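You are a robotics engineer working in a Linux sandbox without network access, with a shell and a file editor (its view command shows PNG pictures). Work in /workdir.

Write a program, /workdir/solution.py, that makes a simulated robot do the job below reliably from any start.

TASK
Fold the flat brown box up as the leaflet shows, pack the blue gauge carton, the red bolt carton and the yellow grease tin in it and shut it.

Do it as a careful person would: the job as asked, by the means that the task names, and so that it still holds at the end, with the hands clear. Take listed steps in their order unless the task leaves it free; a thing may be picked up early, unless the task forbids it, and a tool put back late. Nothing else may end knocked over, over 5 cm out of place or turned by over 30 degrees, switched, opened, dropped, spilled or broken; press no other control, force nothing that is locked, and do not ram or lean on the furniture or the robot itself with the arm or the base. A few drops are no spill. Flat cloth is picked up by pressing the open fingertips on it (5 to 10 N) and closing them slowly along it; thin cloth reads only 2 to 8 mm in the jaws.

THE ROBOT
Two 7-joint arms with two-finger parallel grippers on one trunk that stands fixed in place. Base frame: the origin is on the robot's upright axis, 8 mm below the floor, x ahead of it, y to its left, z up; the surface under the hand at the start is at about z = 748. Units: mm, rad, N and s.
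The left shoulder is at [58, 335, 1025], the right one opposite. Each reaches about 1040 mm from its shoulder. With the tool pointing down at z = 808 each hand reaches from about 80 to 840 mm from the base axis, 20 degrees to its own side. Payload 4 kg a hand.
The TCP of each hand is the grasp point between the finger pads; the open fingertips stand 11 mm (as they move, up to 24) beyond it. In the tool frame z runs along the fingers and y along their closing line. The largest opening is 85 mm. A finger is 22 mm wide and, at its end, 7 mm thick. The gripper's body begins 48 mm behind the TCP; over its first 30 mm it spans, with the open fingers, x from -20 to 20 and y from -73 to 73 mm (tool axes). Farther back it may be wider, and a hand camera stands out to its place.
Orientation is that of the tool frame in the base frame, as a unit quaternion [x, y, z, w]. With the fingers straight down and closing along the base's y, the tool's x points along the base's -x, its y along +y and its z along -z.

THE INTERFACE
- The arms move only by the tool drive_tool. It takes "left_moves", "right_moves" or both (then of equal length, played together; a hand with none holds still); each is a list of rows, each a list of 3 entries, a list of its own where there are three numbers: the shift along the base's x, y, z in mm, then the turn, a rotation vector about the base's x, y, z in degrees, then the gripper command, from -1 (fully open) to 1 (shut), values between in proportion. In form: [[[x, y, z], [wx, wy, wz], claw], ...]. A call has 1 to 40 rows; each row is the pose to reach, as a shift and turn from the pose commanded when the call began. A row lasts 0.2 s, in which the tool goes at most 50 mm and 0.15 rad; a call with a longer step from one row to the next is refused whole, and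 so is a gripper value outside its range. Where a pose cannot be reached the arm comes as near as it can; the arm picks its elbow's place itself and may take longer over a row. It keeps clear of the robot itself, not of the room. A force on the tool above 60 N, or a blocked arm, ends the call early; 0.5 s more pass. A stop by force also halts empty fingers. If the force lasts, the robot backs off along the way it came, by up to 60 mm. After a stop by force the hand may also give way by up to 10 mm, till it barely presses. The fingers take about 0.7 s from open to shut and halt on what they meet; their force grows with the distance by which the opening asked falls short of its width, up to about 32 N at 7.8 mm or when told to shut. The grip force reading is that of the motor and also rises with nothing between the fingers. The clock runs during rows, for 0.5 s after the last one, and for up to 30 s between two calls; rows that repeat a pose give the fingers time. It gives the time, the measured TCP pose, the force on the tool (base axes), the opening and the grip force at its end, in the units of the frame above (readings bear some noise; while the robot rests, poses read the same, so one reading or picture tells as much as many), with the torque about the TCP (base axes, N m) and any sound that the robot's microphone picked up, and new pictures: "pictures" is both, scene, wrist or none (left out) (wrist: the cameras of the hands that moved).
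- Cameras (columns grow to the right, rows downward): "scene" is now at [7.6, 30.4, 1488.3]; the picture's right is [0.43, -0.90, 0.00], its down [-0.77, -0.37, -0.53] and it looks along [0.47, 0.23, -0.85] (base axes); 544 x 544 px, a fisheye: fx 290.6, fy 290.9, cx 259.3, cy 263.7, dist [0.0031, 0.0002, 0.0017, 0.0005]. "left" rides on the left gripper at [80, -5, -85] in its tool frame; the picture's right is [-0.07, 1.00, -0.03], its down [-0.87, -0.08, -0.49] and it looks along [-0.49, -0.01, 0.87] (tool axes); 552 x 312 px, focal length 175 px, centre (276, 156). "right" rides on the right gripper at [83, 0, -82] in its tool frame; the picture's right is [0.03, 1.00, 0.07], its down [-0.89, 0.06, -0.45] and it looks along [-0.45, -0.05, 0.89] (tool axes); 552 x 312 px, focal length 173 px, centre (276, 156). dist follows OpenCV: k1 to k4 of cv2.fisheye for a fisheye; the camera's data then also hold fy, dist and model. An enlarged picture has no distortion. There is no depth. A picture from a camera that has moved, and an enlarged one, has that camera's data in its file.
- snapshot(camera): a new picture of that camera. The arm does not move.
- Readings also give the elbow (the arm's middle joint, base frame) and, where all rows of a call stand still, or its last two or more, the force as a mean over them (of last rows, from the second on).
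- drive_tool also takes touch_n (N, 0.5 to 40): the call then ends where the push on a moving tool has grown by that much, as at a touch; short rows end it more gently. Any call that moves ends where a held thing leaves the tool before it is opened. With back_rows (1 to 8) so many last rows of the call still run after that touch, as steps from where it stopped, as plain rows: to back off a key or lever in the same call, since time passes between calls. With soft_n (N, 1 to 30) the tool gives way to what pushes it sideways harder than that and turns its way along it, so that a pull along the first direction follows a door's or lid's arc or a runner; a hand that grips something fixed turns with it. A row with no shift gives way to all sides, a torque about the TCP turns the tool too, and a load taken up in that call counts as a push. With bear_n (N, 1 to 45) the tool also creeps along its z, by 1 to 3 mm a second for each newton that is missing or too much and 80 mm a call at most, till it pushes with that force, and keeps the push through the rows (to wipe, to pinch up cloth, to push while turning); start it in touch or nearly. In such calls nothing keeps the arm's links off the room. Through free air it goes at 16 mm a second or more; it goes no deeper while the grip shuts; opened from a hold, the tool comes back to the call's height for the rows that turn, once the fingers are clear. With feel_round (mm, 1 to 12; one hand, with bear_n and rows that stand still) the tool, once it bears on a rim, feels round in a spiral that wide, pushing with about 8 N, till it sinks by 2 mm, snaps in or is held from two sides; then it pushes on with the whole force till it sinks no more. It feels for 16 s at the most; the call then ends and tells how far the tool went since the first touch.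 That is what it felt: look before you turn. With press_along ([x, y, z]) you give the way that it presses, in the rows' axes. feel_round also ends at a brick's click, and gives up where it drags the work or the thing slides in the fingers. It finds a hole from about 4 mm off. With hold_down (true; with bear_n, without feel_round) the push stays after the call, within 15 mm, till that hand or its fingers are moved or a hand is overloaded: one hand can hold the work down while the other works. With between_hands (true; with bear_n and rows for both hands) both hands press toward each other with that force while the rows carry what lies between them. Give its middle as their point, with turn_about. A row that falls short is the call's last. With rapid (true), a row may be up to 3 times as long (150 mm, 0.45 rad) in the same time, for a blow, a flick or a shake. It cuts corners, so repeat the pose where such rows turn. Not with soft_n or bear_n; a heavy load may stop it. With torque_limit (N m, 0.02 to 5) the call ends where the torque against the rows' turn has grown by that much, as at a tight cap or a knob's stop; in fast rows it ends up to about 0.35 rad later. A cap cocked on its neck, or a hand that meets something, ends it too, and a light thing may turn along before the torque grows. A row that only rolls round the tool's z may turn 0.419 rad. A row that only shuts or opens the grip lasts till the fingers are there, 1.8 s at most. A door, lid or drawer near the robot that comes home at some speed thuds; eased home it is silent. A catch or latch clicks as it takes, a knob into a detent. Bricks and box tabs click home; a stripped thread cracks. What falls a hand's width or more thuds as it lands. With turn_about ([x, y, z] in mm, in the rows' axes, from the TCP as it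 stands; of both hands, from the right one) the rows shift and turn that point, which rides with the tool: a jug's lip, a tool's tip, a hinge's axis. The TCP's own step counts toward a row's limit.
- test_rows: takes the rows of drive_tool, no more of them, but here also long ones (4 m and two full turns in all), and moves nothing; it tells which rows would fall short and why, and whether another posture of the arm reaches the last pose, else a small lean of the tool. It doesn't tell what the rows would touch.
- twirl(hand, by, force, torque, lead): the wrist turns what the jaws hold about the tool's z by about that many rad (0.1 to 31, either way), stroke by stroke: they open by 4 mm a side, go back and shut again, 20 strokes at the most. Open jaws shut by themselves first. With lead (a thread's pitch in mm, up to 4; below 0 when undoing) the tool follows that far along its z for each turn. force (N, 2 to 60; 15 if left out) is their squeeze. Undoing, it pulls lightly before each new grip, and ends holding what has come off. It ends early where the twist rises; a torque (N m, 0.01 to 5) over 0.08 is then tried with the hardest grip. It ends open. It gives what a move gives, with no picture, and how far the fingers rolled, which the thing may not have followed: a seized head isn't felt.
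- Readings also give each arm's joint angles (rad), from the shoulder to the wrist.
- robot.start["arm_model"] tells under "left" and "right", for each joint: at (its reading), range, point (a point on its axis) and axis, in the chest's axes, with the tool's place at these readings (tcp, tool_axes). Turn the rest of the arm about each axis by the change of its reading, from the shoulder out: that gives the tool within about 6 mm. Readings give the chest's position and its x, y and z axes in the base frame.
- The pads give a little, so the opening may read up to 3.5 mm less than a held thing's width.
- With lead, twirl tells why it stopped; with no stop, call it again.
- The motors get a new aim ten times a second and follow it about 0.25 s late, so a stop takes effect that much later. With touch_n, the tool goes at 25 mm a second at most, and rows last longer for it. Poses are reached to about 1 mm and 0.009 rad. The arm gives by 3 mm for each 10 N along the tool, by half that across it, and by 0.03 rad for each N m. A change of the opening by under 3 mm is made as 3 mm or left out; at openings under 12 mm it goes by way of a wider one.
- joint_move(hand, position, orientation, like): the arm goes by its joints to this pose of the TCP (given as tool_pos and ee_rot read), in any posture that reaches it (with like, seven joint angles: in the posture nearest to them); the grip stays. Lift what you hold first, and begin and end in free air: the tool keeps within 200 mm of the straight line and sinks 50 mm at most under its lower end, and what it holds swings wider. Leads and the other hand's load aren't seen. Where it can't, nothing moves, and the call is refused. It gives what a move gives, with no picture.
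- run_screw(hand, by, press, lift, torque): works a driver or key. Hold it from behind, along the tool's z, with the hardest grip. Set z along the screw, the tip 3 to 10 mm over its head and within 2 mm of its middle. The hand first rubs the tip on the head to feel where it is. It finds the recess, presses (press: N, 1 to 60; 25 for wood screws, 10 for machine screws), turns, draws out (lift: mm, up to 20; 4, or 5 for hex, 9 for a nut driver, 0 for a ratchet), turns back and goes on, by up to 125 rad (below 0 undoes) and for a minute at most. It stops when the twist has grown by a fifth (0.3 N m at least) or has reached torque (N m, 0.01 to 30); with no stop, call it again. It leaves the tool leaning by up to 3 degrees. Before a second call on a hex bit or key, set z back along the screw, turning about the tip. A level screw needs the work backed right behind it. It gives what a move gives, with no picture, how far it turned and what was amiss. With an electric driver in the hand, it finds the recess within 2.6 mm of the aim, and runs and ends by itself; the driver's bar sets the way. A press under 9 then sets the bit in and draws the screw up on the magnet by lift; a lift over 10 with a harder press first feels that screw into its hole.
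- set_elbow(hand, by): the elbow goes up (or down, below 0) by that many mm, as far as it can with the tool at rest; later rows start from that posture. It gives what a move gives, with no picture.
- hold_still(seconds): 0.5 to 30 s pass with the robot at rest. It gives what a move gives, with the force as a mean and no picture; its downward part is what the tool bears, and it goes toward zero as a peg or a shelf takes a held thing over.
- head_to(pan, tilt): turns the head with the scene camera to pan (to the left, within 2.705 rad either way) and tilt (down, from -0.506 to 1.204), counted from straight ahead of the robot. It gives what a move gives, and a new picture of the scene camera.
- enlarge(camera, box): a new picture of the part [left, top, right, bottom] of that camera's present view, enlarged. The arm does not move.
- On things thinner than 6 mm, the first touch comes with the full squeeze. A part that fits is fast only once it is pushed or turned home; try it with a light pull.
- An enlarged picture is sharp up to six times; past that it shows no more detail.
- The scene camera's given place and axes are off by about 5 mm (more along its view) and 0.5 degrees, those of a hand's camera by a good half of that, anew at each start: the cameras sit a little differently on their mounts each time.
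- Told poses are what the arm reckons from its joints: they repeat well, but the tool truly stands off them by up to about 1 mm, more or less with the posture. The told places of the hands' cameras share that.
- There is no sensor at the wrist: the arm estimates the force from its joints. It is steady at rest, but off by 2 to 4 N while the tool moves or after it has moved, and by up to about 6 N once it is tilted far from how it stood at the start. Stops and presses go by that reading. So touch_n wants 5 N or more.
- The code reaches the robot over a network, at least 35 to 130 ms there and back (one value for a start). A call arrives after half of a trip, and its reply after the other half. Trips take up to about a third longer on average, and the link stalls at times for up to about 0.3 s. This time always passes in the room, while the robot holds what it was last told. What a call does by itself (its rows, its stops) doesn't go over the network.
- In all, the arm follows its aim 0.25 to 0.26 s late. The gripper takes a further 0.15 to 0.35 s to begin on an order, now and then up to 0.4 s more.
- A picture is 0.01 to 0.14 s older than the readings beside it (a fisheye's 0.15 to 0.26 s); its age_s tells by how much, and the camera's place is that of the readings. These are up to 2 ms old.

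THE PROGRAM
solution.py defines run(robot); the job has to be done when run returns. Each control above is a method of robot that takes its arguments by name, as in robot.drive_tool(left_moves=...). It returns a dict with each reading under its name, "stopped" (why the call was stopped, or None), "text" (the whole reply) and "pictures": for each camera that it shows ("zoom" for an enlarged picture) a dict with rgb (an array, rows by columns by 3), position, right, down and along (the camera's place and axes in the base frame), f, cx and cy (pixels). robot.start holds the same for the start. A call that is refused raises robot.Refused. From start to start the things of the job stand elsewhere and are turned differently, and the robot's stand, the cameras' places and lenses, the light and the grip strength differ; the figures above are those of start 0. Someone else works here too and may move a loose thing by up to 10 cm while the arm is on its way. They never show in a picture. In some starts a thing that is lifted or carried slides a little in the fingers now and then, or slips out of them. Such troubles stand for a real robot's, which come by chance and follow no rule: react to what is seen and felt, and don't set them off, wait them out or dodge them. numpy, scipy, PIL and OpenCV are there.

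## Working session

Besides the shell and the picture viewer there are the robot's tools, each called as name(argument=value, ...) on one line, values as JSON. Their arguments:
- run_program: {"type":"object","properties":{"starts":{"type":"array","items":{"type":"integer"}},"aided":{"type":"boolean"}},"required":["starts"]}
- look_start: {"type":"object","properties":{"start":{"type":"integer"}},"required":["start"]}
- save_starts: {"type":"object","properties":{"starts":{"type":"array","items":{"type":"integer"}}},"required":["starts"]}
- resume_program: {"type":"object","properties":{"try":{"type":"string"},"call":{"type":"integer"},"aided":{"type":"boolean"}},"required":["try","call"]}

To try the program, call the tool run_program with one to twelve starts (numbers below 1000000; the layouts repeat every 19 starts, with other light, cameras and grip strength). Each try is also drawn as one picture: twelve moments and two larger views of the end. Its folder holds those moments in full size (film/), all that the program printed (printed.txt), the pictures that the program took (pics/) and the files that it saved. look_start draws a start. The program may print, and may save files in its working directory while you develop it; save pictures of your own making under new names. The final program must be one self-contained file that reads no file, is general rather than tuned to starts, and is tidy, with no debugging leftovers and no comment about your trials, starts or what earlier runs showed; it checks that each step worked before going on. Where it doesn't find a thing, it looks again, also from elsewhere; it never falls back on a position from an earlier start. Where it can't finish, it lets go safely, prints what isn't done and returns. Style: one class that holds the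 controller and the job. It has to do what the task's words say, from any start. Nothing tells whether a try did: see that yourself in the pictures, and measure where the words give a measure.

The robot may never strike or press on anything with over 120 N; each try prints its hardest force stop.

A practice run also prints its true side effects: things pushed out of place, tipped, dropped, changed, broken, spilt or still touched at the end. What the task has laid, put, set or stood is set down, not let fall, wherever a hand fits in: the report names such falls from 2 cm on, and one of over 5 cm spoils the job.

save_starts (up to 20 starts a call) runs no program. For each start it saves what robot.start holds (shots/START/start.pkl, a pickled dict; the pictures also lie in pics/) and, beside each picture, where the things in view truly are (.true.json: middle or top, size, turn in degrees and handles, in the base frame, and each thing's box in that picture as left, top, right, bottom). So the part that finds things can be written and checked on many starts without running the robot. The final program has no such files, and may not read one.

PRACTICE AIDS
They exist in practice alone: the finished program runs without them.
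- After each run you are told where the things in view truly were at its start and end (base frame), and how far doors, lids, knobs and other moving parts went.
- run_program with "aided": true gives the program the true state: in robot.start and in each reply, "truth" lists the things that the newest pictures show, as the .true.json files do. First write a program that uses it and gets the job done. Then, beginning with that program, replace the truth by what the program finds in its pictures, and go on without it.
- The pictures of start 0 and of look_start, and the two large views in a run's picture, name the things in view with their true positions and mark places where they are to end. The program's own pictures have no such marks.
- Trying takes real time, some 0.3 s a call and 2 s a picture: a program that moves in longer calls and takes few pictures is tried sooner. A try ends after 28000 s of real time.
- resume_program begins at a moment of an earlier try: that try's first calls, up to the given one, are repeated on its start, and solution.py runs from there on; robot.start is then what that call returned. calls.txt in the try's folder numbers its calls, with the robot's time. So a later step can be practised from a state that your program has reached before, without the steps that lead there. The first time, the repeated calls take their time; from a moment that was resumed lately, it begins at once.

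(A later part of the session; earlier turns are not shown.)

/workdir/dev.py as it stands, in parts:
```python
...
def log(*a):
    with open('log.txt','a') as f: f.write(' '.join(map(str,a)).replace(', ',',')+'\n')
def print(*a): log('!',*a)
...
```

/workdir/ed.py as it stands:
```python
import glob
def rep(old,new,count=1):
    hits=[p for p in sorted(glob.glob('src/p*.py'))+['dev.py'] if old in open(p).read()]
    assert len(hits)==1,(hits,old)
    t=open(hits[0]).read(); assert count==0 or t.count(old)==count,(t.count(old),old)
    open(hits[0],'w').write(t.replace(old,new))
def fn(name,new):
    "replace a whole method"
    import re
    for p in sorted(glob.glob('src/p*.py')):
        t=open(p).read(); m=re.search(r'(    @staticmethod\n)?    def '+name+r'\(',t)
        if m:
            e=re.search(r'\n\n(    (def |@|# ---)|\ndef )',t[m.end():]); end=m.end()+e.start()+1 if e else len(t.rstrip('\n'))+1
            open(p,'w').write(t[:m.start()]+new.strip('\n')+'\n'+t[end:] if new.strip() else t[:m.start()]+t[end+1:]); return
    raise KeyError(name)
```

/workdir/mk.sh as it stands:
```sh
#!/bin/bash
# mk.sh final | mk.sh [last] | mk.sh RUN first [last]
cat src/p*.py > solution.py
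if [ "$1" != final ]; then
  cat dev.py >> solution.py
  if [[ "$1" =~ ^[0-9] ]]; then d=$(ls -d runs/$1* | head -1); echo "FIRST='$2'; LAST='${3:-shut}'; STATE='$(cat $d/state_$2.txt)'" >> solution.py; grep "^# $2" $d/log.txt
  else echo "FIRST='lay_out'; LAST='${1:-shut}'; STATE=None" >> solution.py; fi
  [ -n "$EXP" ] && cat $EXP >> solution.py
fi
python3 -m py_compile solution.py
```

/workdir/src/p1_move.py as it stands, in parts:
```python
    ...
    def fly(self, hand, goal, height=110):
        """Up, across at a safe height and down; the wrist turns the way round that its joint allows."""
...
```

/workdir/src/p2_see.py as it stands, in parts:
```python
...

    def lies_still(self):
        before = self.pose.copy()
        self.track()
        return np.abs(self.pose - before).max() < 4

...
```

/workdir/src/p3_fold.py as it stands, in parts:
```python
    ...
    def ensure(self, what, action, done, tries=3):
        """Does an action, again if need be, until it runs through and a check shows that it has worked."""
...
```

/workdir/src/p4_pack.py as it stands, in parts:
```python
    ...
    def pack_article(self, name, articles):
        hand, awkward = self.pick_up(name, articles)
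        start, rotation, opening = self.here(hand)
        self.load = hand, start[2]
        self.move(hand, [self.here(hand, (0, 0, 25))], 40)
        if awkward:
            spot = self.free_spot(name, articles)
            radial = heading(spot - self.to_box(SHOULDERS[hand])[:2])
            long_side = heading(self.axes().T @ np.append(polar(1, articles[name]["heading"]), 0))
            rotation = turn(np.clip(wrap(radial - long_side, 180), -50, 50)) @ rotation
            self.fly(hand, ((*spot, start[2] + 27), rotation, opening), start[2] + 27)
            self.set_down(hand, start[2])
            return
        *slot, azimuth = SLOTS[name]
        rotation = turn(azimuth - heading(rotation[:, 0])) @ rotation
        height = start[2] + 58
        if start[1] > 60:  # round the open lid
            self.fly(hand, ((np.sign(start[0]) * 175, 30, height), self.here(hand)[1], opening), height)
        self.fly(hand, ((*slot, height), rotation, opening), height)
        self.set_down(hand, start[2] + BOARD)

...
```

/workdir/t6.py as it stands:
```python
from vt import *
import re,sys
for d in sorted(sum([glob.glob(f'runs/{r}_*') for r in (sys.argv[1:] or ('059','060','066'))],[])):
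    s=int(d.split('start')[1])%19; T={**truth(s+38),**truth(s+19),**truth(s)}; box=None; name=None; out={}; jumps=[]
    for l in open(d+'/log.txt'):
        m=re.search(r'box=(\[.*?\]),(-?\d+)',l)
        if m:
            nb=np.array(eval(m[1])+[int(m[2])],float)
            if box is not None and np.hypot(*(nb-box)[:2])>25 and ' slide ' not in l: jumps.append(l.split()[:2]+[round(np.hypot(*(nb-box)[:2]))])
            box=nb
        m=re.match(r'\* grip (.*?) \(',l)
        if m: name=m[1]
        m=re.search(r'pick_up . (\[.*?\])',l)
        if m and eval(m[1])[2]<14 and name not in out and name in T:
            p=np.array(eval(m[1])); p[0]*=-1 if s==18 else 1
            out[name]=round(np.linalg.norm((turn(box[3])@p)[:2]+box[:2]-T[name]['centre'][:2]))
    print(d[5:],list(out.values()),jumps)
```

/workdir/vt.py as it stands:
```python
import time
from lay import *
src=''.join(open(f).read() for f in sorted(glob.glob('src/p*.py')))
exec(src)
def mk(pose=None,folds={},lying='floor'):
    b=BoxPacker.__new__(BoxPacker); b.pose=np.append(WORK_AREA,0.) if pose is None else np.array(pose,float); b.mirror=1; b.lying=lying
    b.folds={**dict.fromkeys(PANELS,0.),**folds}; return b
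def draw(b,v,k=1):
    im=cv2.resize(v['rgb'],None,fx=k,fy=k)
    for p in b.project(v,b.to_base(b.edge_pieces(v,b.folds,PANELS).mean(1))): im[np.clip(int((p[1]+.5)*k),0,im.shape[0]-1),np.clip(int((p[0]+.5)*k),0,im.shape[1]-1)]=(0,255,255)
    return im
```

run_program(starts=[11,27,30,31,36,37,20,47], aided=true)

```text
start 11: the program ran to its end; ended at 931 s after 363 calls; force stops 0; side effects: none; picture: runs/067_start11/film.png
truly, at the start (base frame, mm): flat brown box middle [426.0, -10.0, 738.0], turned 38.0 degrees; blue gauge carton middle [577.0, 170.0, 747.0], turned -146.0 degrees; flat brown box inside top [425.0, -9.0, 740.0], turned 38.0 degrees; red bolt carton middle [661.0, 3.0, 747.0], turned -50.0 degrees; yellow grease tin middle [600.0, -130.0, 748.0], turned 173.0 degrees; steel knurled nut middle [520.0, -477.0, 875.0], turned -22.0 degrees; flat brown box right lid wing middle [386.0, 197.0, 738.0], turned to 0.0 degrees (shut 90.0, open 0.0); flat brown box inner wall middle [517.0, -128.0, 738.0], turned to 0.0 degrees (shut 90.0, open 0.0); flat brown box right back ear middle [451.0, 129.0, 738.0], turned to 0.0 degrees (shut 90.0, open 0.0); red tray middle [565.0, -314.0, 753.0], turned -122.0 degrees; flat brown box wall top middle [501.0, -107.0, 738.0], turned to -0.0 degrees (shut 90.0, open 0.0); lantern handle middle [559.0, -493.0, 884.0], turned -22.0 degrees; flat brown box left front ear middle [403.0, -152.0, 738.0], turned to -0.0 degrees (shut 90.0, open 0.0); flat brown box front wall middle [484.0, -86.0, 738.0], turned to -0.0 degrees (shut 90.0, open 0.0); lantern hood middle [559.0, -493.0, 838.0], turned -22.0 degrees; steel knurled nut middle [599.0, -510.0, 875.0], turned -22.0 degrees
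truly, at the end (base frame, mm): flat brown box middle [407.0, -28.0, 738.0], turned 3.0 degrees; blue gauge carton middle [373.0, -15.0, 750.0], turned 93.0 degrees; flat brown box inside top [407.0, -26.0, 740.0], turned 3.0 degrees; red bolt carton middle [439.0, -1.0, 750.0], turned 3.0 degrees; yellow grease tin middle [439.0, -50.0, 751.0], turned 75.0 degrees; steel knurled nut middle [520.0, -477.0, 875.0], turned -22.0 degrees; lantern handle middle [559.0, -493.0, 884.0], turned -22.0 degrees; lantern hood middle [559.0, -493.0, 838.0], turned -22.0 degrees; yellow towel middle [329.0, 522.0, 761.0], its own corners [[352.0, 534.0, 740.0], [395.0, 591.0, 754.0], [378.0, 588.0, 796.0], [305.0, 369.0, 745.0]], 23% lying open; orange lantern middle [551.0, -515.0, 810.0], turned -22.0 degrees; red tray middle [565.0, -314.0, 753.0], turned -122.0 degrees; flat brown box wall top middle [411.0, -97.0, 786.0], turned to 83.6 degrees (shut 90.0, open 0.0); flat brown box front wall middle [411.0, -100.0, 762.0], turned to 89.4 degrees (shut 90.0, open 0.0); flat brown box inner wall middle [411.0, -93.0, 763.0], turned to 95.5 degrees (shut 90.0, open 0.0); flat brown box lid flap middle [410.0, -88.0, 765.0], turned to 86.2 degrees (shut 90.0, open 0.0); flat brown box back wall middle [403.0, 44.0, 762.0], turned to 87.4 degrees (shut 90.0, open 0.0)
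truly, parts that move: flat brown box right lid wing turns from 90 (shut) to 0 (open) degrees: 0 at the start, 0 to 158.9 on the way, 94 at the end; flat brown box inner wall turns from 90 (shut) to 0 (open) degrees: 0 at the start, 0 to 104.5 on the way, 95.5 at the end; flat brown box right back ear turns from 90 (shut) to 0 (open) degrees: 0 at the start, -8.6 to 140.5 on the way, 89.5 at the end; flat brown box wall top turns from 90 (shut) to 0 (open) degrees: -0 at the start, -0 to 96.5 on the way, 83.6 at the end; flat brown box left front ear turns from 90 (shut) to 0 (open) degrees: -0 at the start, -9.5 to 145.9 on the way, 89.6 at the end; flat brown box front wall turns from 90 (shut) to 0 (open) degrees: -0 at the start, -0 to 89.9 on the way, 89.4 at the end; flat brown box lid flap turns from 90 (shut) to 0 (open) degrees: 0 at the start, -2.4 to 110.7 on the way, 86.2 at the end; flat brown box back wall turns from 90 (shut) to 0 (open) degrees: -0 at the start, -0.6 to 90.6 on the way, 87.4 at the end

start 27: the program ran to its end; ended at 1014 s after 408 calls; force stops 0; side effects: none; picture: runs/067_start27/film.png
truly, at the start (base frame, mm): flat brown box middle [612.0, 5.0, 747.0], turned 21.0 degrees; blue gauge carton middle [840.0, -63.0, 756.0], turned -73.0 degrees; flat brown box inside top [611.0, 7.0, 749.0], turned 21.0 degrees; red bolt carton middle [765.0, 169.0, 755.0], turned 171.0 degrees; yellow grease tin middle [817.0, -165.0, 756.0], turned -171.0 degrees; flat brown box lid flap middle [515.0, 258.0, 747.0], turned to 0.0 degrees (shut 90.0, open 0.0); flat brown box lid middle [545.0, 178.0, 747.0], turned to -0.0 degrees (shut 90.0, open 0.0); flat brown box left lid wing middle [456.0, 147.0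, 747.0], turned to 0.0 degrees (shut 90.0, open 0.0); flat brown box left front ear middle [549.0, -123.0, 747.0], turned to -0.0 degrees (shut 90.0, open 0.0); flat brown box right lid wing middle [633.0, 215.0, 747.0], turned to 0.0 degrees (shut 90.0, open 0.0); flat brown box back wall middle [578.0, 94.0, 747.0], turned to -0.0 degrees (shut 90.0, open 0.0); flat brown box left back ear middle [480.0, 56.0, 747.0], turned to 0.0 degrees (shut 90.0, open 0.0); flat brown box left side middle [514.0, -32.0, 747.0], turned to 0.0 degrees (shut 90.0, open 0.0); flat brown box wall top middle [656.0, -109.0, 747.0], turned to -0.0 degrees (shut 90.0, open 0.0); flat brown box inner wall middle [665.0, -133.0, 747.0], turned to 0.0 degrees (shut 90.0, open 0.0); flat brown box front wall middle [646.0, -83.0, 747.0], turned to -0.0 degrees (shut 90.0, open 0.0)
truly, at the end (base frame, mm): flat brown box middle [594.0, 16.0, 747.0], turned -5.0 degrees; blue gauge carton middle [561.0, 33.0, 759.0], turned 85.0 degrees; flat brown box inside top [594.0, 18.0, 749.0], turned -5.0 degrees; red bolt carton middle [626.0, 40.0, 758.0], turned 176.0 degrees; steel knurled nut middle [548.0, -476.0, 884.0], turned -84.0 degrees; lantern handle middle [553.0, -519.0, 893.0], turned -84.0 degrees; lantern hood middle [553.0, -519.0, 847.0], turned -84.0 degrees; steel knurled nut middle [557.0, -562.0, 884.0], turned -84.0 degrees; orange lantern middle [530.0, -522.0, 819.0], turned -84.0 degrees; red tray middle [685.0, -327.0, 760.0], turned -148.0 degrees; flat brown box left back ear middle [544.0, 89.0, 771.0], turned to 89.5 degrees (shut 90.0, open 0.0); corroded battery middle [580.0, -663.0, 799.0], turned -132.0 degrees; flat brown box back wall middle [600.0,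 88.0, 771.0], turned to 87.4 degrees (shut 90.0, open 0.0); flat brown box wall top middle [588.0, -52.0, 795.0], turned to 84.0 degrees (shut 90.0, open 0.0); flat brown box left lid wing middle [519.0, 26.0, 776.0], turned to 93.4 degrees (shut 90.0, open 0.0); flat brown box left side middle [512.0, 22.0, 771.0], turned to 89.3 degrees (shut 90.0, open 0.0)
truly, parts that move: flat brown box lid flap turns from 90 (shut) to 0 (open) degrees: 0 at the start, -6.5 to 95.8 on the way, 86.3 at the end; flat brown box lid turns from 90 (shut) to 0 (open) degrees: -0 at the start, -0.3 to 93.4 on the way, 93.4 at the end; flat brown box left lid wing turns from 90 (shut) to 0 (open) degrees: 0 at the start, 0 to 157.4 on the way, 93.4 at the end; flat brown box left front ear turns from 90 (shut) to 0 (open) degrees: -0 at the start, -10.4 to 148.8 on the way, 89.6 at the end; flat brown box right lid wing turns from 90 (shut) to 0 (open) degrees: 0 at the start, 0 to 159.2 on the way, 94.5 at the end; flat brown box back wall turns from 90 (shut) to 0 (open) degrees: -0 at the start, -0.7 to 90.5 on the way, 87.4 at the end; flat brown box left back ear turns from 90 (shut) to 0 (open) degrees: 0 at the start, -10.4 to 142.6 on the way, 89.5 at the end; flat brown box left side turns from 90 (shut) to 0 (open) degrees: 0 at the start, 0 to 139.5 on the way, 89.3 at the end

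start 30: the program ran to its end; ended at 935 s after 361 calls; force stops 0; side effects: none; picture: runs/067_start30/film.png
truly, at the start (base frame, mm): flat brown box middle [426.0, -10.0, 738.0], turned 38.0 degrees; blue gauge carton middle [577.0, 170.0, 747.0], turned -146.0 degrees; flat brown box inside top [425.0, -9.0, 740.0], turned 38.0 degrees; red bolt carton middle [661.0, 3.0, 747.0], turned -50.0 degrees; yellow grease tin middle [600.0, -130.0, 748.0], turned 173.0 degrees; flat brown box inner wall middle [517.0, -128.0, 738.0], turned to 0.0 degrees (shut 90.0, open 0.0); flat brown box wall top middle [501.0, -107.0, 738.0], turned to -0.0 degrees (shut 90.0, open 0.0); flat brown box right back ear middle [451.0, 129.0, 738.0], turned to 0.0 degrees (shut 90.0, open 0.0); flat brown box front wall middle [484.0, -86.0, 738.0], turned to -0.0 degrees (shut 90.0, open 0.0); flat brown box left front ear middle [403.0, -152.0, 738.0], turned to -0.0 degrees (shut 90.0, open 0.0); flat brown box right lid wing middle [386.0, 197.0, 738.0], turned to 0.0 degrees (shut 90.0, open 0.0); red tray middle [565.0, -314.0, 753.0], turned -122.0 degrees; steel knurled nut middle [520.0, -477.0, 875.0], turned -22.0 degrees; flat brown box right side middle [509.0, 54.0, 738.0], turned to -0.0 degrees (shut 90.0, open 0.0); flat brown box right front ear middle [569.0, -23.0, 738.0], turned to -0.0 degrees (shut 90.0, open 0.0); lantern handle middle [559.0, -493.0, 884.0], turned -22.0 degrees
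truly, at the end (base frame, mm): flat brown box middle [422.0, -16.0, 738.0], turned 7.0 degrees; blue gauge carton middle [387.0, -6.0, 750.0], turned 96.0 degrees; flat brown box inside top [422.0, -15.0, 740.0], turned 7.0 degrees; red bolt carton middle [454.0, 13.0, 750.0], turned 7.0 degrees; yellow grease tin middle [456.0, -36.0, 751.0], turned 75.0 degrees; steel knurled nut middle [520.0, -477.0, 875.0], turned -22.0 degrees; lantern handle middle [559.0, -493.0, 884.0], turned -22.0 degrees; lantern hood middle [559.0, -493.0, 838.0], turned -22.0 degrees; yellow towel middle [329.0, 522.0, 761.0], its own corners [[352.0, 534.0, 740.0], [395.0, 591.0, 754.0], [378.0, 588.0, 796.0], [305.0, 369.0, 745.0]], 23% lying open; orange lantern middle [551.0, -515.0, 810.0], turned -22.0 degrees; red tray middle [565.0, -314.0, 753.0], turned -122.0 degrees; flat brown box wall top middle [430.0, -84.0, 786.0], turned to 80.8 degrees (shut 90.0, open 0.0); flat brown box left front ear middle [378.0, -91.0, 762.0], turned to 89.6 degrees (shut 90.0, open 0.0); flat brown box front wall middle [430.0, -88.0, 762.0], turned to 89.5 degrees (shut 90.0, open 0.0); flat brown box inner wall middle [430.0, -81.0, 763.0], turned to 98.2 degrees (shut 90.0, open 0.0); flat brown box lid flap middle [429.0, -76.0, 767.0], turned to 86.9 degrees (shut 90.0, open 0.0)
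truly, parts that move: flat brown box inner wall turns from 90 (shut) to 0 (open) degrees: 0 at the start, 0 to 107.6 on the way, 98.2 at the end; flat brown box wall top turns from 90 (shut) to 0 (open) degrees: -0 at the start, -0 to 98.4 on the way, 80.8 at the end; flat brown box right back ear turns from 90 (shut) to 0 (open) degrees: 0 at the start, -8.7 to 140.8 on the way, 89.5 at the end; flat brown box front wall turns from 90 (shut) to 0 (open) degrees: -0 at the start, -0 to 90.5 on the way, 89.5 at the end; flat brown box left front ear turns from 90 (shut) to 0 (open) degrees: -0 at the start, -7.9 to 147.6 on the way, 89.6 at the end; flat brown box right lid wing turns from 90 (shut) to 0 (open) degrees: 0 at the start, 0 to 157.5 on the way, 93.2 at the end; flat brown box right side turns from 90 (shut) to 0 (open) degrees: -0 at the start, -0 to 138.7 on the way, 89.2 at the end; flat brown box right front ear turns from 90 (shut) to 0 (open) degrees: -0 at the start, -8.7 to 140.9 on the way, 89.6 at the end

start 31: the program ran to its end; ended at 920 s after 360 calls; force stops 0; side effects: none; picture: runs/067_start31/film.png
truly, at the start (base frame, mm): flat brown box middle [574.0, 53.0, 751.0], turned 10.0 degrees; blue gauge carton middle [617.0, -181.0, 760.0], turned 149.0 degrees; flat brown box inside top [574.0, 55.0, 752.0], turned 10.0 degrees; red bolt carton middle [721.0, 139.0, 759.0], turned 22.0 degrees; yellow grease tin middle [725.0, -75.0, 760.0], turned 170.0 degrees; steel knurled nut middle [554.0, -473.0, 887.0], turned -115.0 degrees; lantern handle middle [536.0, -512.0, 896.0], turned -115.0 degrees; lantern hood middle [536.0, -512.0, 851.0], turned -115.0 degrees; red tray middle [637.0, -333.0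, 765.0], turned -114.0 degrees; flat brown box left front ear middle [488.0, -61.0, 751.0], turned to -0.0 degrees (shut 90.0, open 0.0); flat brown box left back ear middle [454.0, 128.0, 751.0], turned to 0.0 degrees (shut 90.0, open 0.0); steel knurled nut middle [518.0, -551.0, 887.0], turned -115.0 degrees; flat brown box inner wall middle [600.0, -94.0, 751.0], turned to 0.0 degrees (shut 90.0, open 0.0); flat brown box left lid wing middle [448.0, 222.0, 751.0], turned to 0.0 degrees (shut 90.0, open 0.0); flat brown box wall top middle [595.0, -67.0, 751.0], turned to -0.0 degrees (shut 90.0, open 0.0); orange lantern middle [515.0, -502.0, 823.0], turned -115.0 degrees
truly, at the end (base frame, mm): flat brown box middle [526.0, -3.0, 751.0], turned -6.0 degrees; flat brown box inside top [527.0, -1.0, 752.0], turned -6.0 degrees; red bolt carton middle [564.0, 23.0, 762.0], turned -6.0 degrees; yellow grease tin middle [555.0, -27.0, 763.0], turned 61.0 degrees; steel knurled nut middle [554.0, -473.0, 887.0], turned -115.0 degrees; lantern handle middle [536.0, -512.0, 896.0], turned -115.0 degrees; lantern hood middle [536.0, -512.0, 851.0], turned -115.0 degrees; steel knurled nut middle [518.0, -551.0, 887.0], turned -115.0 degrees; orange lantern middle [515.0, -502.0, 823.0], turned -115.0 degrees; red tray middle [636.0, -335.0, 765.0], turned -114.0 degrees; yellow towel middle [543.0, 583.0, 774.0], its own corners [[567.0, 591.0, 752.0], [617.0, 642.0, 766.0], [600.0, 642.0, 808.0], [497.0, 435.0, 758.0]], 23% lying open; flat brown box wall top middle [519.0, -71.0, 798.0], turned to 83.5 degrees (shut 90.0, open 0.0); flat brown box front wall middle [519.0, -74.0, 775.0], turned to 89.4 degrees (shut 90.0, open 0.0); flat brown box inner wall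 middle [520.0, -67.0, 776.0], turned to 95.5 degrees (shut 90.0, open 0.0); flat brown box lid flap middle [520.0, -62.0, 778.0], turned to 86.7 degrees (shut 90.0, open 0.0); flat brown box back wall middle [534.0, 70.0, 775.0], turned to 87.3 degrees (shut 90.0, open 0.0)
truly, parts that move: flat brown box left front ear turns from 90 (shut) to 0 (open) degrees: -0 at the start, -6.9 to 148.5 on the way, 89.6 at the end; flat brown box left back ear turns from 90 (shut) to 0 (open) degrees: 0 at the start, -6.9 to 143 on the way, 89.5 at the end; flat brown box inner wall turns from 90 (shut) to 0 (open) degrees: 0 at the start, 0 to 109.2 on the way, 95.5 at the end; flat brown box left lid wing turns from 90 (shut) to 0 (open) degrees: 0 at the start, 0 to 156.8 on the way, 93.1 at the end; flat brown box wall top turns from 90 (shut) to 0 (open) degrees: -0 at the start, -0 to 98 on the way, 83.5 at the end; flat brown box lid flap turns from 90 (shut) to 0 (open) degrees: 0 at the start, -2.7 to 99.7 on the way, 86.7 at the end; flat brown box lid turns from 90 (shut) to 0 (open) degrees: -0 at the start, -0.3 to 92.9 on the way, 92.9 at the end; flat brown box front wall turns from 90 (shut) to 0 (open) degrees: -0 at the start, -0 to 89.9 on the way, 89.4 at the end

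start 36: the program ran to its end; ended at 991 s after 383 calls; force stops 0; side effects: none; picture: runs/067_start36/film.png
truly, at the start (base frame, mm): flat brown box middle [477.0, -100.0, 748.0], turned 33.0 degrees; blue gauge carton middle [712.0, -52.0, 756.0], turned 48.0 degrees; flat brown box inside top [476.0, -99.0, 750.0], turned 33.0 degrees; red bolt carton middle [729.0, -174.0, 757.0], turned -26.0 degrees; yellow grease tin middle [646.0, 97.0, 757.0], turned -18.0 degrees; flat brown box right lid wing middle [452.0, 109.0, 748.0], turned to 0.0 degrees (shut 90.0, open 0.0); flat brown box right back ear middle [512.0, 36.0, 748.0], turned to 0.0 degrees (shut 90.0, open 0.0); flat brown box left side middle [389.0, -159.0, 748.0], turned to 0.0 degrees (shut 90.0, open 0.0); flat brown box left front ear middle [443.0, -240.0, 748.0], turned to -0.0 degrees (shut 90.0, open 0.0); flat brown box lid flap middle [327.0, 125.0, 748.0], turned to 0.0 degrees (shut 90.0, open 0.0); flat brown box front wall middle [529.0, -180.0, 748.0], turned to -0.0 degrees (shut 90.0, open 0.0); flat brown box lid middle [374.0, 54.0, 748.0], turned to -0.0 degrees (shut 90.0, open 0.0); flat brown box wall top middle [544.0, -202.0, 748.0], turned to -0.0 degrees (shut 90.0, open 0.0); flat brown box left back ear middle [337.0, -79.0, 748.0], turned to 0.0 degrees (shut 90.0, open 0.0); flat brown box inner wall middle [559.0, -224.0, 748.0], turned to -0.0 degrees (shut 90.0, open 0.0); flat brown box back wall middle [424.0, -21.0, 748.0], turned to -0.0 degrees (shut 90.0, open 0.0)
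truly, at the end (base frame, mm): flat brown box middle [495.0, -56.0, 748.0], turned -1.0 degrees; flat brown box inside top [495.0, -55.0, 750.0], turned -1.0 degrees; red bolt carton middle [530.0, -29.0, 760.0], turned -1.0 degrees; yellow grease tin middle [527.0, -84.0, 760.0], turned 9.0 degrees; yellow towel middle [495.0, 516.0, 771.0], its own corners [[518.0, 526.0, 750.0], [565.0, 580.0, 764.0], [548.0, 579.0, 806.0], [459.0, 365.0, 755.0]], 23% lying open; flat brown box wall top middle [493.0, -125.0, 796.0], turned to 82.0 degrees (shut 90.0, open 0.0); flat brown box front wall middle [493.0, -128.0, 772.0], turned to 89.4 degrees (shut 90.0, open 0.0); flat brown box inner wall middle [493.0, -121.0, 773.0], turned to 97.0 degrees (shut 90.0, open 0.0); flat brown box lid flap middle [494.0, -117.0, 776.0], turned to 86.8 degrees (shut 90.0, open 0.0); red tray middle [663.0, -392.0, 762.0], turned -94.0 degrees; lantern hood middle [659.0, -598.0, 848.0], turned -90.0 degrees; flat brown box left side middle [413.0, -54.0, 772.0], turned to 89.2 degrees (shut 90.0, open 0.0); flat brown box left lid wing middle [419.0, -50.0, 778.0], turned to 93.3 degrees (shut 90.0, open 0.0); flat brown box lid middle [495.0, -49.0, 795.0], turned to 92.7 degrees (shut 90.0, open 0.0); orange lantern middle [636.0, -597.0, 820.0], turned -90.0 degrees; flat brown box right lid wing middle [570.0, -54.0, 778.0], turned to 95.8 degrees (shut 90.0, open 0.0)
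truly, parts that move: flat brown box right lid wing turns from 90 (shut) to 0 (open) degrees: 0 at the start, 0 to 161.6 on the way, 95.8 at the end; flat brown box right back ear turns from 90 (shut) to 0 (open) degrees: 0 at the start, -8.2 to 140.8 on the way, 89.5 at the end; flat brown box left side turns from 90 (shut) to 0 (open) degrees: 0 at the start, 0 to 139.3 on the way, 89.2 at the end; flat brown box left front ear turns from 90 (shut) to 0 (open) degrees: -0 at the start, -10.1 to 148.7 on the way, 89.6 at the end; flat brown box lid flap turns from 90 (shut) to 0 (open) degrees: 0 at the start, -2.2 to 108.4 on the way, 86.8 at the end; flat brown box front wall turns from 90 (shut) to 0 (open) degrees: -0 at the start, -0 to 90.8 on the way, 89.4 at the end; flat brown box lid turns from 90 (shut) to 0 (open) degrees: -0 at the start, -0.6 to 92.7 on the way, 92.7 at the end; flat brown box wall top turns from 90 (shut) to 0 (open) degrees: -0 at the start, -0 to 98 on the way, 82 at the end

start 37: the program ran to its end; ended at 912 s after 360 calls; force stops 0; side effects: none; picture: runs/067_start37/film.png
truly, at the start (base frame, mm): flat brown box middle [449.0, 53.0, 750.0], turned 168.0 degrees; blue gauge carton middle [708.0, -129.0, 758.0], turned -98.0 degrees; flat brown box inside top [448.0, 52.0, 752.0], turned 168.0 degrees; red bolt carton middle [651.0, 134.0, 758.0], turned 115.0 degrees; yellow grease tin middle [701.0, 9.0, 759.0], turned 143.0 degrees; flat brown box left lid wing middle [503.0, -150.0, 750.0], turned to 0.0 degrees (shut 90.0, open 0.0); flat brown box inner wall middle [479.0, 199.0, 750.0], turned to 0.0 degrees (shut 90.0, open 0.0); flat brown box wall top middle [473.0, 173.0,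 750.0], turned to -0.0 degrees (shut 90.0, open 0.0); flat brown box lid middle [411.0, -128.0, 750.0], turned to 0.0 degrees (shut 90.0, open 0.0); flat brown box left back ear middle [532.0, -61.0, 750.0], turned to 0.0 degrees (shut 90.0, open 0.0); flat brown box front wall middle [468.0, 147.0, 750.0], turned to -0.0 degrees (shut 90.0, open 0.0); flat brown box lid flap middle [393.0, -212.0, 750.0], turned to 0.0 degrees (shut 90.0, open 0.0); flat brown box right front ear middle [366.0, 170.0, 750.0], turned to -0.0 degrees (shut 90.0, open 0.0); flat brown box back wall middle [429.0, -40.0, 750.0], turned to -0.0 degrees (shut 90.0, open 0.0); flat brown box left front ear middle [571.0, 127.0, 750.0], turned to -0.0 degrees (shut 90.0, open 0.0); flat brown box right lid wing middle [317.0, -112.0, 750.0], turned to 0.0 degrees (shut 90.0, open 0.0)
truly, at the end (base frame, mm): flat brown box middle [490.0, 4.0, 750.0], turned 180.0 degrees; flat brown box inside top [490.0, 2.0, 752.0], turned 180.0 degrees; yellow grease tin middle [522.0, 26.0, 762.0], turned -97.0 degrees; steel knurled nut middle [504.0, -553.0, 886.0], turned -97.0 degrees; lantern handle middle [499.0, -595.0, 896.0], turned -97.0 degrees; lantern hood middle [499.0, -595.0, 850.0], turned -97.0 degrees; yellow towel middle [539.0, 515.0, 773.0], its own corners [[563.0, 522.0, 751.0], [615.0, 570.0, 766.0], [598.0, 571.0, 807.0], [486.0, 369.0, 757.0]], 23% lying open; steel knurled nut middle [494.0, -638.0, 886.0], turned -97.0 degrees; orange lantern middle [476.0, -593.0, 822.0], turned -97.0 degrees; red tray middle [616.0, -371.0, 763.0], turned -105.0 degrees; flat brown box wall top middle [490.0, 72.0, 798.0], turned to 82.3 degrees (shut 90.0, open 0.0); flat brown box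 front wall middle [490.0, 75.0, 774.0], turned to 89.4 degrees (shut 90.0, open 0.0); flat brown box back wall middle [490.0, -69.0, 774.0], turned to 87.3 degrees (shut 90.0, open 0.0); flat brown box inner wall middle [490.0, 68.0, 775.0], turned to 96.7 degrees (shut 90.0, open 0.0); flat brown box lid flap middle [490.0, 64.0, 778.0], turned to 86.9 degrees (shut 90.0, open 0.0); flat brown box lid middle [490.0, -4.0, 797.0], turned to 92.6 degrees (shut 90.0, open 0.0)
truly, parts that move: flat brown box left lid wing turns from 90 (shut) to 0 (open) degrees: 0 at the start, 0 to 157.2 on the way, 93.5 at the end; flat brown box inner wall turns from 90 (shut) to 0 (open) degrees: 0 at the start, 0 to 109.1 on the way, 96.7 at the end; flat brown box wall top turns from 90 (shut) to 0 (open) degrees: -0 at the start, -0 to 97.6 on the way, 82.3 at the end; flat brown box lid turns from 90 (shut) to 0 (open) degrees: 0 at the start, -0.6 to 92.6 on the way, 92.6 at the end; flat brown box left back ear turns from 90 (shut) to 0 (open) degrees: 0 at the start, -8.3 to 140.3 on the way, 89.4 at the end; flat brown box front wall turns from 90 (shut) to 0 (open) degrees: -0 at the start, -0 to 90.2 on the way, 89.4 at the end; flat brown box lid flap turns from 90 (shut) to 0 (open) degrees: 0 at the start, -1.9 to 108.7 on the way, 86.9 at the end; flat brown box right front ear turns from 90 (shut) to 0 (open) degrees: -0 at the start, -7 to 147.4 on the way, 89.6 at the end

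start 20: the program ran to its end; ended at 1016 s after 398 calls; force stops 0; side effects: none; picture: runs/067_start20/film.png
truly, at the start (base frame, mm): flat brown box middle [441.0, 189.0, 748.0], turned -19.0 degrees; blue gauge carton middle [592.0, -16.0, 757.0], turned -127.0 degrees; flat brown box inside top [442.0, 191.0, 750.0], turned -19.0 degrees; red bolt carton middle [546.0, -117.0, 756.0], turned 85.0 degrees; yellow grease tin middle [660.0, 103.0, 757.0], turned -50.0 degrees; flat brown box back wall middle [472.0, 279.0, 748.0], turned to -0.0 degrees (shut 90.0, open 0.0); flat brown box right back ear middle [571.0, 245.0, 748.0], turned to 0.0 degrees (shut 90.0, open 0.0); flat brown box lid middle [500.0, 364.0, 748.0], turned to 0.0 degrees (shut 90.0, open 0.0); flat brown box right side middle [541.0, 155.0, 748.0], turned to -0.0 degrees (shut 90.0, open 0.0); flat brown box left back ear middle [372.0, 312.0, 748.0], turned to 0.0 degrees (shut 90.0, open 0.0); flat brown box right lid wing middle [591.0, 337.0, 748.0], turned to 0.0 degrees (shut 90.0, open 0.0); flat brown box left side middle [341.0, 223.0, 748.0], turned to -0.0 degrees (shut 90.0, open 0.0); steel knurled nut middle [552.0, -385.0, 885.0], turned -18.0 degrees; red tray middle [534.0, -251.0, 762.0], turned -81.0 degrees; flat brown box left lid wing middle [412.0, 398.0, 748.0], turned to 0.0 degrees (shut 90.0, open 0.0); flat brown box front wall middle [410.0, 99.0, 748.0], turned to -0.0 degrees (shut 90.0, open 0.0)
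truly, at the end (base frame, mm): flat brown box middle [426.0, 77.0, 748.0], turned -5.0 degrees; blue gauge carton middle [395.0, 95.0, 760.0], turned 85.0 degrees; flat brown box inside top [427.0, 78.0, 750.0], turned -5.0 degrees; red bolt carton middle [459.0, 99.0, 759.0], turned -5.0 degrees; yellow grease tin middle [455.0, 53.0, 760.0], turned -64.0 degrees; steel knurled nut middle [552.0, -385.0, 885.0], turned -18.0 degrees; lantern handle middle [593.0, -398.0, 894.0], turned -18.0 degrees; lantern hood middle [593.0, -398.0, 848.0], turned -18.0 degrees; orange lantern middle [586.0, -420.0, 820.0], turned -18.0 degrees; red tray middle [534.0, -251.0, 762.0], turned -81.0 degrees; flat brown box back wall middle [433.0, 149.0, 772.0], turned to 87.3 degrees (shut 90.0, open 0.0); yellow towel middle [311.0, 595.0, 771.0], its own corners [[333.0, 608.0, 750.0], [371.0, 667.0, 764.0], [355.0, 664.0, 805.0], [296.0, 441.0, 755.0]], 23% lying open; corroded battery middle [563.0, -583.0, 800.0], turned -131.0 degrees; flat brown box lid middle [427.0, 84.0, 796.0], turned to 92.2 degrees (shut 90.0, open 0.0); flat brown box left lid wing middle [351.0, 87.0, 778.0], turned to 93.1 degrees (shut 90.0, open 0.0); flat brown box left side middle [345.0, 84.0, 772.0], turned to 89.1 degrees (shut 90.0, open 0.0)
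truly, parts that move: flat brown box back wall turns from 90 (shut) to 0 (open) degrees: -0 at the start, -0.8 to 90.5 on the way, 87.3 at the end; flat brown box right back ear turns from 90 (shut) to 0 (open) degrees: 0 at the start, -9.5 to 140.6 on the way, 89.5 at the end; flat brown box lid turns from 90 (shut) to 0 (open) degrees: 0 at the start, 0 to 92.2 on the way, 92.2 at the end; flat brown box right side turns from 90 (shut) to 0 (open) degrees: -0 at the start, -0 to 139 on the way, 89.1 at the end; flat brown box left back ear turns from 90 (shut) to 0 (open) degrees: 0 at the start, -10.2 to 143.4 on the way, 89.5 at the end; flat brown box right lid wing turns from 90 (shut) to 0 (open) degrees: 0 at the start, 0 to 156.2 on the way, 92.2 at the end; flat brown box left side turns from 90 (shut) to 0 (open) degrees: -0 at the start, -0 to 139.4 on the way, 89.1 at the end; flat brown box left lid wing turns from 90 (shut) to 0 (open) degrees: 0 at the start, 0 to 157.6 on the way, 93.1 at the end

start 47: the program ran to its end; ended at 923 s after 356 calls; force stops 0; side effects: none; picture: runs/067_start47/film.png
truly, at the start (base frame, mm): flat brown box middle [459.0, -85.0, 733.0], turned 58.0 degrees; blue gauge carton middle [725.0, -19.0, 741.0], turned -154.0 degrees; flat brown box inside top [458.0, -84.0, 735.0], turned 58.0 degrees; red bolt carton middle [752.0, -132.0, 741.0], turned -134.0 degrees; yellow grease tin middle [589.0, 121.0, 741.0], turned -52.0 degrees; flat brown box left front ear middle [486.0, -226.0, 733.0], turned to -0.0 degrees (shut 90.0, open 0.0); flat brown box front wall middle [540.0, -136.0, 733.0], turned to -0.0 degrees (shut 90.0, open 0.0); flat brown box wall top middle [563.0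, -150.0, 733.0], turned to -0.0 degrees (shut 90.0, open 0.0); flat brown box inner wall middle [585.0, -164.0, 733.0], turned to -0.0 degrees (shut 90.0, open 0.0); flat brown box left side middle [403.0, -174.0, 733.0], turned to 0.0 degrees (shut 90.0, open 0.0); yellow towel middle [409.0, 422.0, 756.0], its own corners [[431.0, 434.0, 734.0], [471.0, 493.0, 749.0], [454.0, 490.0, 790.0], [393.0, 267.0, 740.0]], 23% lying open; flat brown box right back ear middle [435.0, 54.0, 733.0], turned to 0.0 degrees (shut 90.0, open 0.0); flat brown box right side middle [515.0, 4.0, 733.0], turned to -0.0 degrees (shut 90.0, open 0.0); flat brown box right front ear middle [598.0, -48.0, 733.0], turned to -0.0 degrees (shut 90.0, open 0.0); flat brown box left back ear middle [323.0, -124.0, 733.0], turned to 0.0 degrees (shut 90.0, open 0.0); flat brown box right lid wing middle [350.0, 95.0, 733.0], turned to 0.0 degrees (shut 90.0, open 0.0)
truly, at the end (base frame, mm): flat brown box middle [471.0, -122.0, 733.0], turned 13.0 degrees; blue gauge carton middle [434.0, -111.0, 744.0], turned 102.0 degrees; flat brown box inside top [471.0, -121.0, 735.0], turned 13.0 degrees; red bolt carton middle [496.0, -90.0, 744.0], turned -167.0 degrees; yellow grease tin middle [506.0, -138.0, 744.0], turned -100.0 degrees; yellow towel middle [409.0, 422.0, 756.0], its own corners [[431.0, 434.0, 734.0], [471.0, 493.0, 749.0], [454.0, 490.0, 790.0], [393.0, 267.0, 740.0]], 23% lying open; flat brown box wall top middle [486.0, -189.0, 781.0], turned to 82.3 degrees (shut 90.0, open 0.0); flat brown box front wall middle [487.0, -192.0, 757.0], turned to 89.4 degrees (shut 90.0, open 0.0); flat brown box inner wall middle [485.0, -185.0, 758.0], turned to 96.7 degrees (shut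 90.0, open 0.0); flat brown box lid flap middle [484.0, -181.0, 760.0], turned to 86.6 degrees (shut 90.0, open 0.0); flat brown box left side middle [391.0, -140.0, 757.0], turned to 89.2 degrees (shut 90.0, open 0.0); flat brown box left lid wing middle [395.0, -135.0, 762.0], turned to 89.1 degrees (shut 90.0, open 0.0); flat brown box lid middle [469.0, -115.0, 780.0], turned to 93.0 degrees (shut 90.0, open 0.0); flat brown box left back ear middle [402.0, -68.0, 757.0], turned to 89.5 degrees (shut 90.0, open 0.0); flat brown box right lid wing middle [544.0, -101.0, 762.0], turned to 92.2 degrees (shut 90.0, open 0.0); red tray middle [687.0, -404.0, 746.0], turned -123.0 degrees
truly, parts that move: flat brown box left front ear turns from 90 (shut) to 0 (open) degrees: -0 at the start, -8.7 to 147.9 on the way, 89.6 at the end; flat brown box front wall turns from 90 (shut) to 0 (open) degrees: -0 at the start, -0 to 90 on the way, 89.4 at the end; flat brown box wall top turns from 90 (shut) to 0 (open) degrees: -0 at the start, -0 to 97.7 on the way, 82.3 at the end; flat brown box inner wall turns from 90 (shut) to 0 (open) degrees: -0 at the start, -0 to 109.4 on the way, 96.7 at the end; flat brown box left side turns from 90 (shut) to 0 (open) degrees: 0 at the start, 0 to 138.7 on the way, 89.2 at the end; flat brown box right back ear turns from 90 (shut) to 0 (open) degrees: 0 at the start, -6.6 to 140.9 on the way, 89.5 at the end; flat brown box right side turns from 90 (shut) to 0 (open) degrees: -0 at the start, -0 to 137.7 on the way, 89.2 at the end; flat brown box right front ear turns from 90 (shut) to 0 (open) degrees: -0 at the start, -6.6 to 140.3 on the way, 89.6 at the end
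```

```bash
cd /workdir && cat > w.sh <<'EOF'
#!/bin/bash
for d in runs/$1_*; do echo "== ${d#runs/} $(grep -c '^\* grip' $d/log.txt) grips"; grep "^!" $d/log.txt | grep -v "held thing left\|heard: click,click\|folded,packed" | sed 's/approached as far as the arm can: //; s/ (1 is at the shoulder)//' | cut -c1-170 | uniq -c | head -10; done
EOF
chmod +x w.sh; ./w.sh 067; python3 t6.py 067; grep -A7 "grip blue" runs/067_start31/log.txt | grep -v "fit \|jaws" | cut -c1-120 | head -8; grep "goal" runs/067_start31/log.txt
```

```text
== 067_start11 3 grips
== 067_start20 4 grips
      1 ! pack the yellow grease tin: it slipped out of the fingers
== 067_start27 4 grips
== 067_start30 3 grips
== 067_start31 3 grips
== 067_start36 3 grips
== 067_start37 3 grips
== 067_start47 3 grips
067_start11 [3, 2, 4] []
067_start20 [3, 4, 4] []
067_start27 [2, 3, 1] []
067_start30 [3, 3, 3] []
067_start31 [26, 8, 10] []
067_start36 [2, 3, 2] []
067_start37 [1, 4, 3] []
067_start47 [5, 4, 3] []
* grip blue gauge carton ('right',[4.5,359.4,10.0,41.2])
  236 fly r [86.0,-191.8,158.0] F [1,0,0] [0,1,1] w 85.1    [21,32,10,88,-4,50,-10]
  237 pick_up r [105.1,-190.6,49.7] F [1,0,0] [1,0,2] w 85.1    
* 238 blue [0.9,-2.2] [-1.6,-0.4] -0.6
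  239 pick_up r [109.0,-191.9,34.2] F [1,0,0] [1,0,2] w 56.2    
  240 pick_up r [109.0,-192.0,6.9] F [1,0,0] [1,0,2] w 56.2    
* goal [516.0,0.0,755.4,-4.0] from [568.7,44.6,755.4,9.8]
```

```bash
cd /workdir && grep -B9 "slipped" runs/067_start20/log.txt | cut -c1-130;  grep -B7 "held thing left" runs/059_start13/log.txt | grep -A7 "yellow \[" | tail -8| cut -c1-130; n=$(grep -B1 "slipped" runs/067_start20/log.txt | head -1 | awk '{print $1}'); sed -n "$((n-2)),$((n+1))p" runs/067_start20/calls.txt | cut -c1-200; grep -h "pack_article" runs/06[067]*/log.txt | awk '{print $(NF-1), $NF}' | tr '\n' ';' | cut -c1-900
```

```text
  324 jaws 44.67 45.2 0.1
  325 jaws 44.37 44.5 0.9
  326 jaws 44.07 44.5 0.8
  327 jaws 43.77 44.5 0.1
  328 jaws 43.47 44.5 2.3
  329 jaws 40.27 44.5 19.6
  330 pack_article l [233.4,49.8,29.3] F [0,0,0] [0,1,0] w 44.5 19.0   
! TXT 331 fly stopped in row 4 (left hand): the held thing left the tool; the commanded pose is now the measured one
  331 fly l [200.9,37.6,62.7] F [0,0,0] [0,1,0] w 40.0   STOP [22,46,0,77,0,46,5]
! pack the yellow grease tin: it slipped out of the fingers
329 872.5 s drive_tool
330 873.9 s drive_tool
331 875.1 s drive_tool
332 879.7 s drive_tool
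44.8 1.8;35.2 3.0;45.6 16.9;69.4 2.8;44.9 3.3;37.8 0.7;37.4 3.6;43.7 17.4;46.4 3.6;37.6 3.3;42.8 3.1;59.7 2.9;38.8 3.8;42.4 18.1;44.9 2.9;34.0 2.5;45.5 19.7;43.6 2.3;34.4 3.2;46.0 23.7;43.2 1.8;35.2 0.6;48.4 16.0;47.5 1.5;36.0 5.2;45.6 39.0;43.6 3.0;38.8 2.8;48.8 15.7;43.1 3.8;38.4 4.7;45.6 22.0;46.4 5.0;34.7 3.6;47.2 27.8;43.6 4.0;35.2 5.2;45.6 24.6;41.6 3.8;36.4 0.8;44.0 22.5;66.8 1.8;42.5 3.4;38.0 2.2;43.2 17.2;43.2 17.1;43.7 2.5;38.4 3.2;46.8 21.4;42.5 3.0;38.3 2.1;44.5 19.0;43.9 16.9;66.3 4.3;42.9 4.0;38.1 6.3;43.2 26.1;43.9 3.5;38.9 2.5;46.8 17.7;44.4 3.8;35.1 4.4;45.5 30.2;46.5 3.1;37.5 2.6;43.1 20.7;43.2 2.9;34.4 3.0;45.1 18.6;43.0 4.4;34.6 3.2;48.3 32.3;
```

```bash
cd /workdir && cat > e6.py <<'EOF'
from ed import *
rep('def lies_still(self):','def lies_still(self, slack=4):')
rep('return np.abs(self.pose - before).max() < 4','return np.abs(self.pose - before).max() < slack')
rep('''        self.fly(hand, ((*slot, height), rotation, opening), height)
        self.set_down''','''        self.ensure("bring it over the tray", lambda _: self.fly(hand, ((*slot, height), rotation, opening), height),
                    lambda: self.lies_still(10))
        self.set_down''')
EOF
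python3 e6.py; python3 - <<'EOF'
import glob,cv2,numpy as np
ims=[]
for d in sorted(glob.glob('runs/06[067]_*')):
    im=cv2.imread(sorted(glob.glob(d+'/pics/*_zoom.png'))[0]); ims.append((d,im))
ref=[im for d,im in ims if '066_start11' in d][0]; k=ref.shape[0]/368
q=np.float32([(108,53),(233,57),(227,144),(115,140)])*k
H0=cv2.getPerspectiveTransform(q,np.float32([(0,0),(300,0),(300,230),(0,230)])); R=cv2.warpPerspective(ref,H0,(300,230))
sift=cv2.SIFT_create(); k0,d0=sift.detectAndCompute(R,None); out=[]
for d,im in ims:
    k1,d1=sift.detectAndCompute(im,None); m=[a for a,b in cv2.BFMatcher().knnMatch(d0,d1,k=2) if a.distance<.75*b.distance]
    H,_=cv2.findHomography(np.float32([k1[a.trainIdx].pt for a in m]),np.float32([k0[a.queryIdx].pt for a in m]),cv2.RANSAC,2)
    w=cv2.warpPerspective(im,H,(300,230)); g=lambda x:cv2.GaussianBlur(x[...,0],(0,0),1.2).astype(float)
    c=min(np.corrcoef(g(w)[y:y+62,x:x+72].ravel(),g(R)[y:y+62,x:x+72].ravel())[0,1] for y in(34,98,162) for x in(6,78,150,222))
    out.append((round(c,2),d[14:]))
print(sorted(out))
EOF
./mk.sh
```

```text
[(np.float64(0.9), '16'), (np.float64(0.91), '12'), (np.float64(0.91), '13'), (np.float64(0.91), '17'), (np.float64(0.91), '27'), (np.float64(0.91), '3'), (np.float64(0.91), '31'), (np.float64(0.91), '36'), (np.float64(0.91), '4'), (np.float64(0.91), '47'), (np.float64(0.91), '8'), (np.float64(0.91), '9'), (np.float64(0.92), '14'), (np.float64(0.92), '21'), (np.float64(0.92), '22'), (np.float64(0.92), '37'), (np.float64(0.93), '20'), (np.float64(0.94), '7'), (np.float64(0.95), '6'), (np.float64(0.96), '10'), (np.float64(0.96), '15'), (np.float64(0.99), '11'), (np.float64(0.99), '30'), (np.float64(1.0), '11')]
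```

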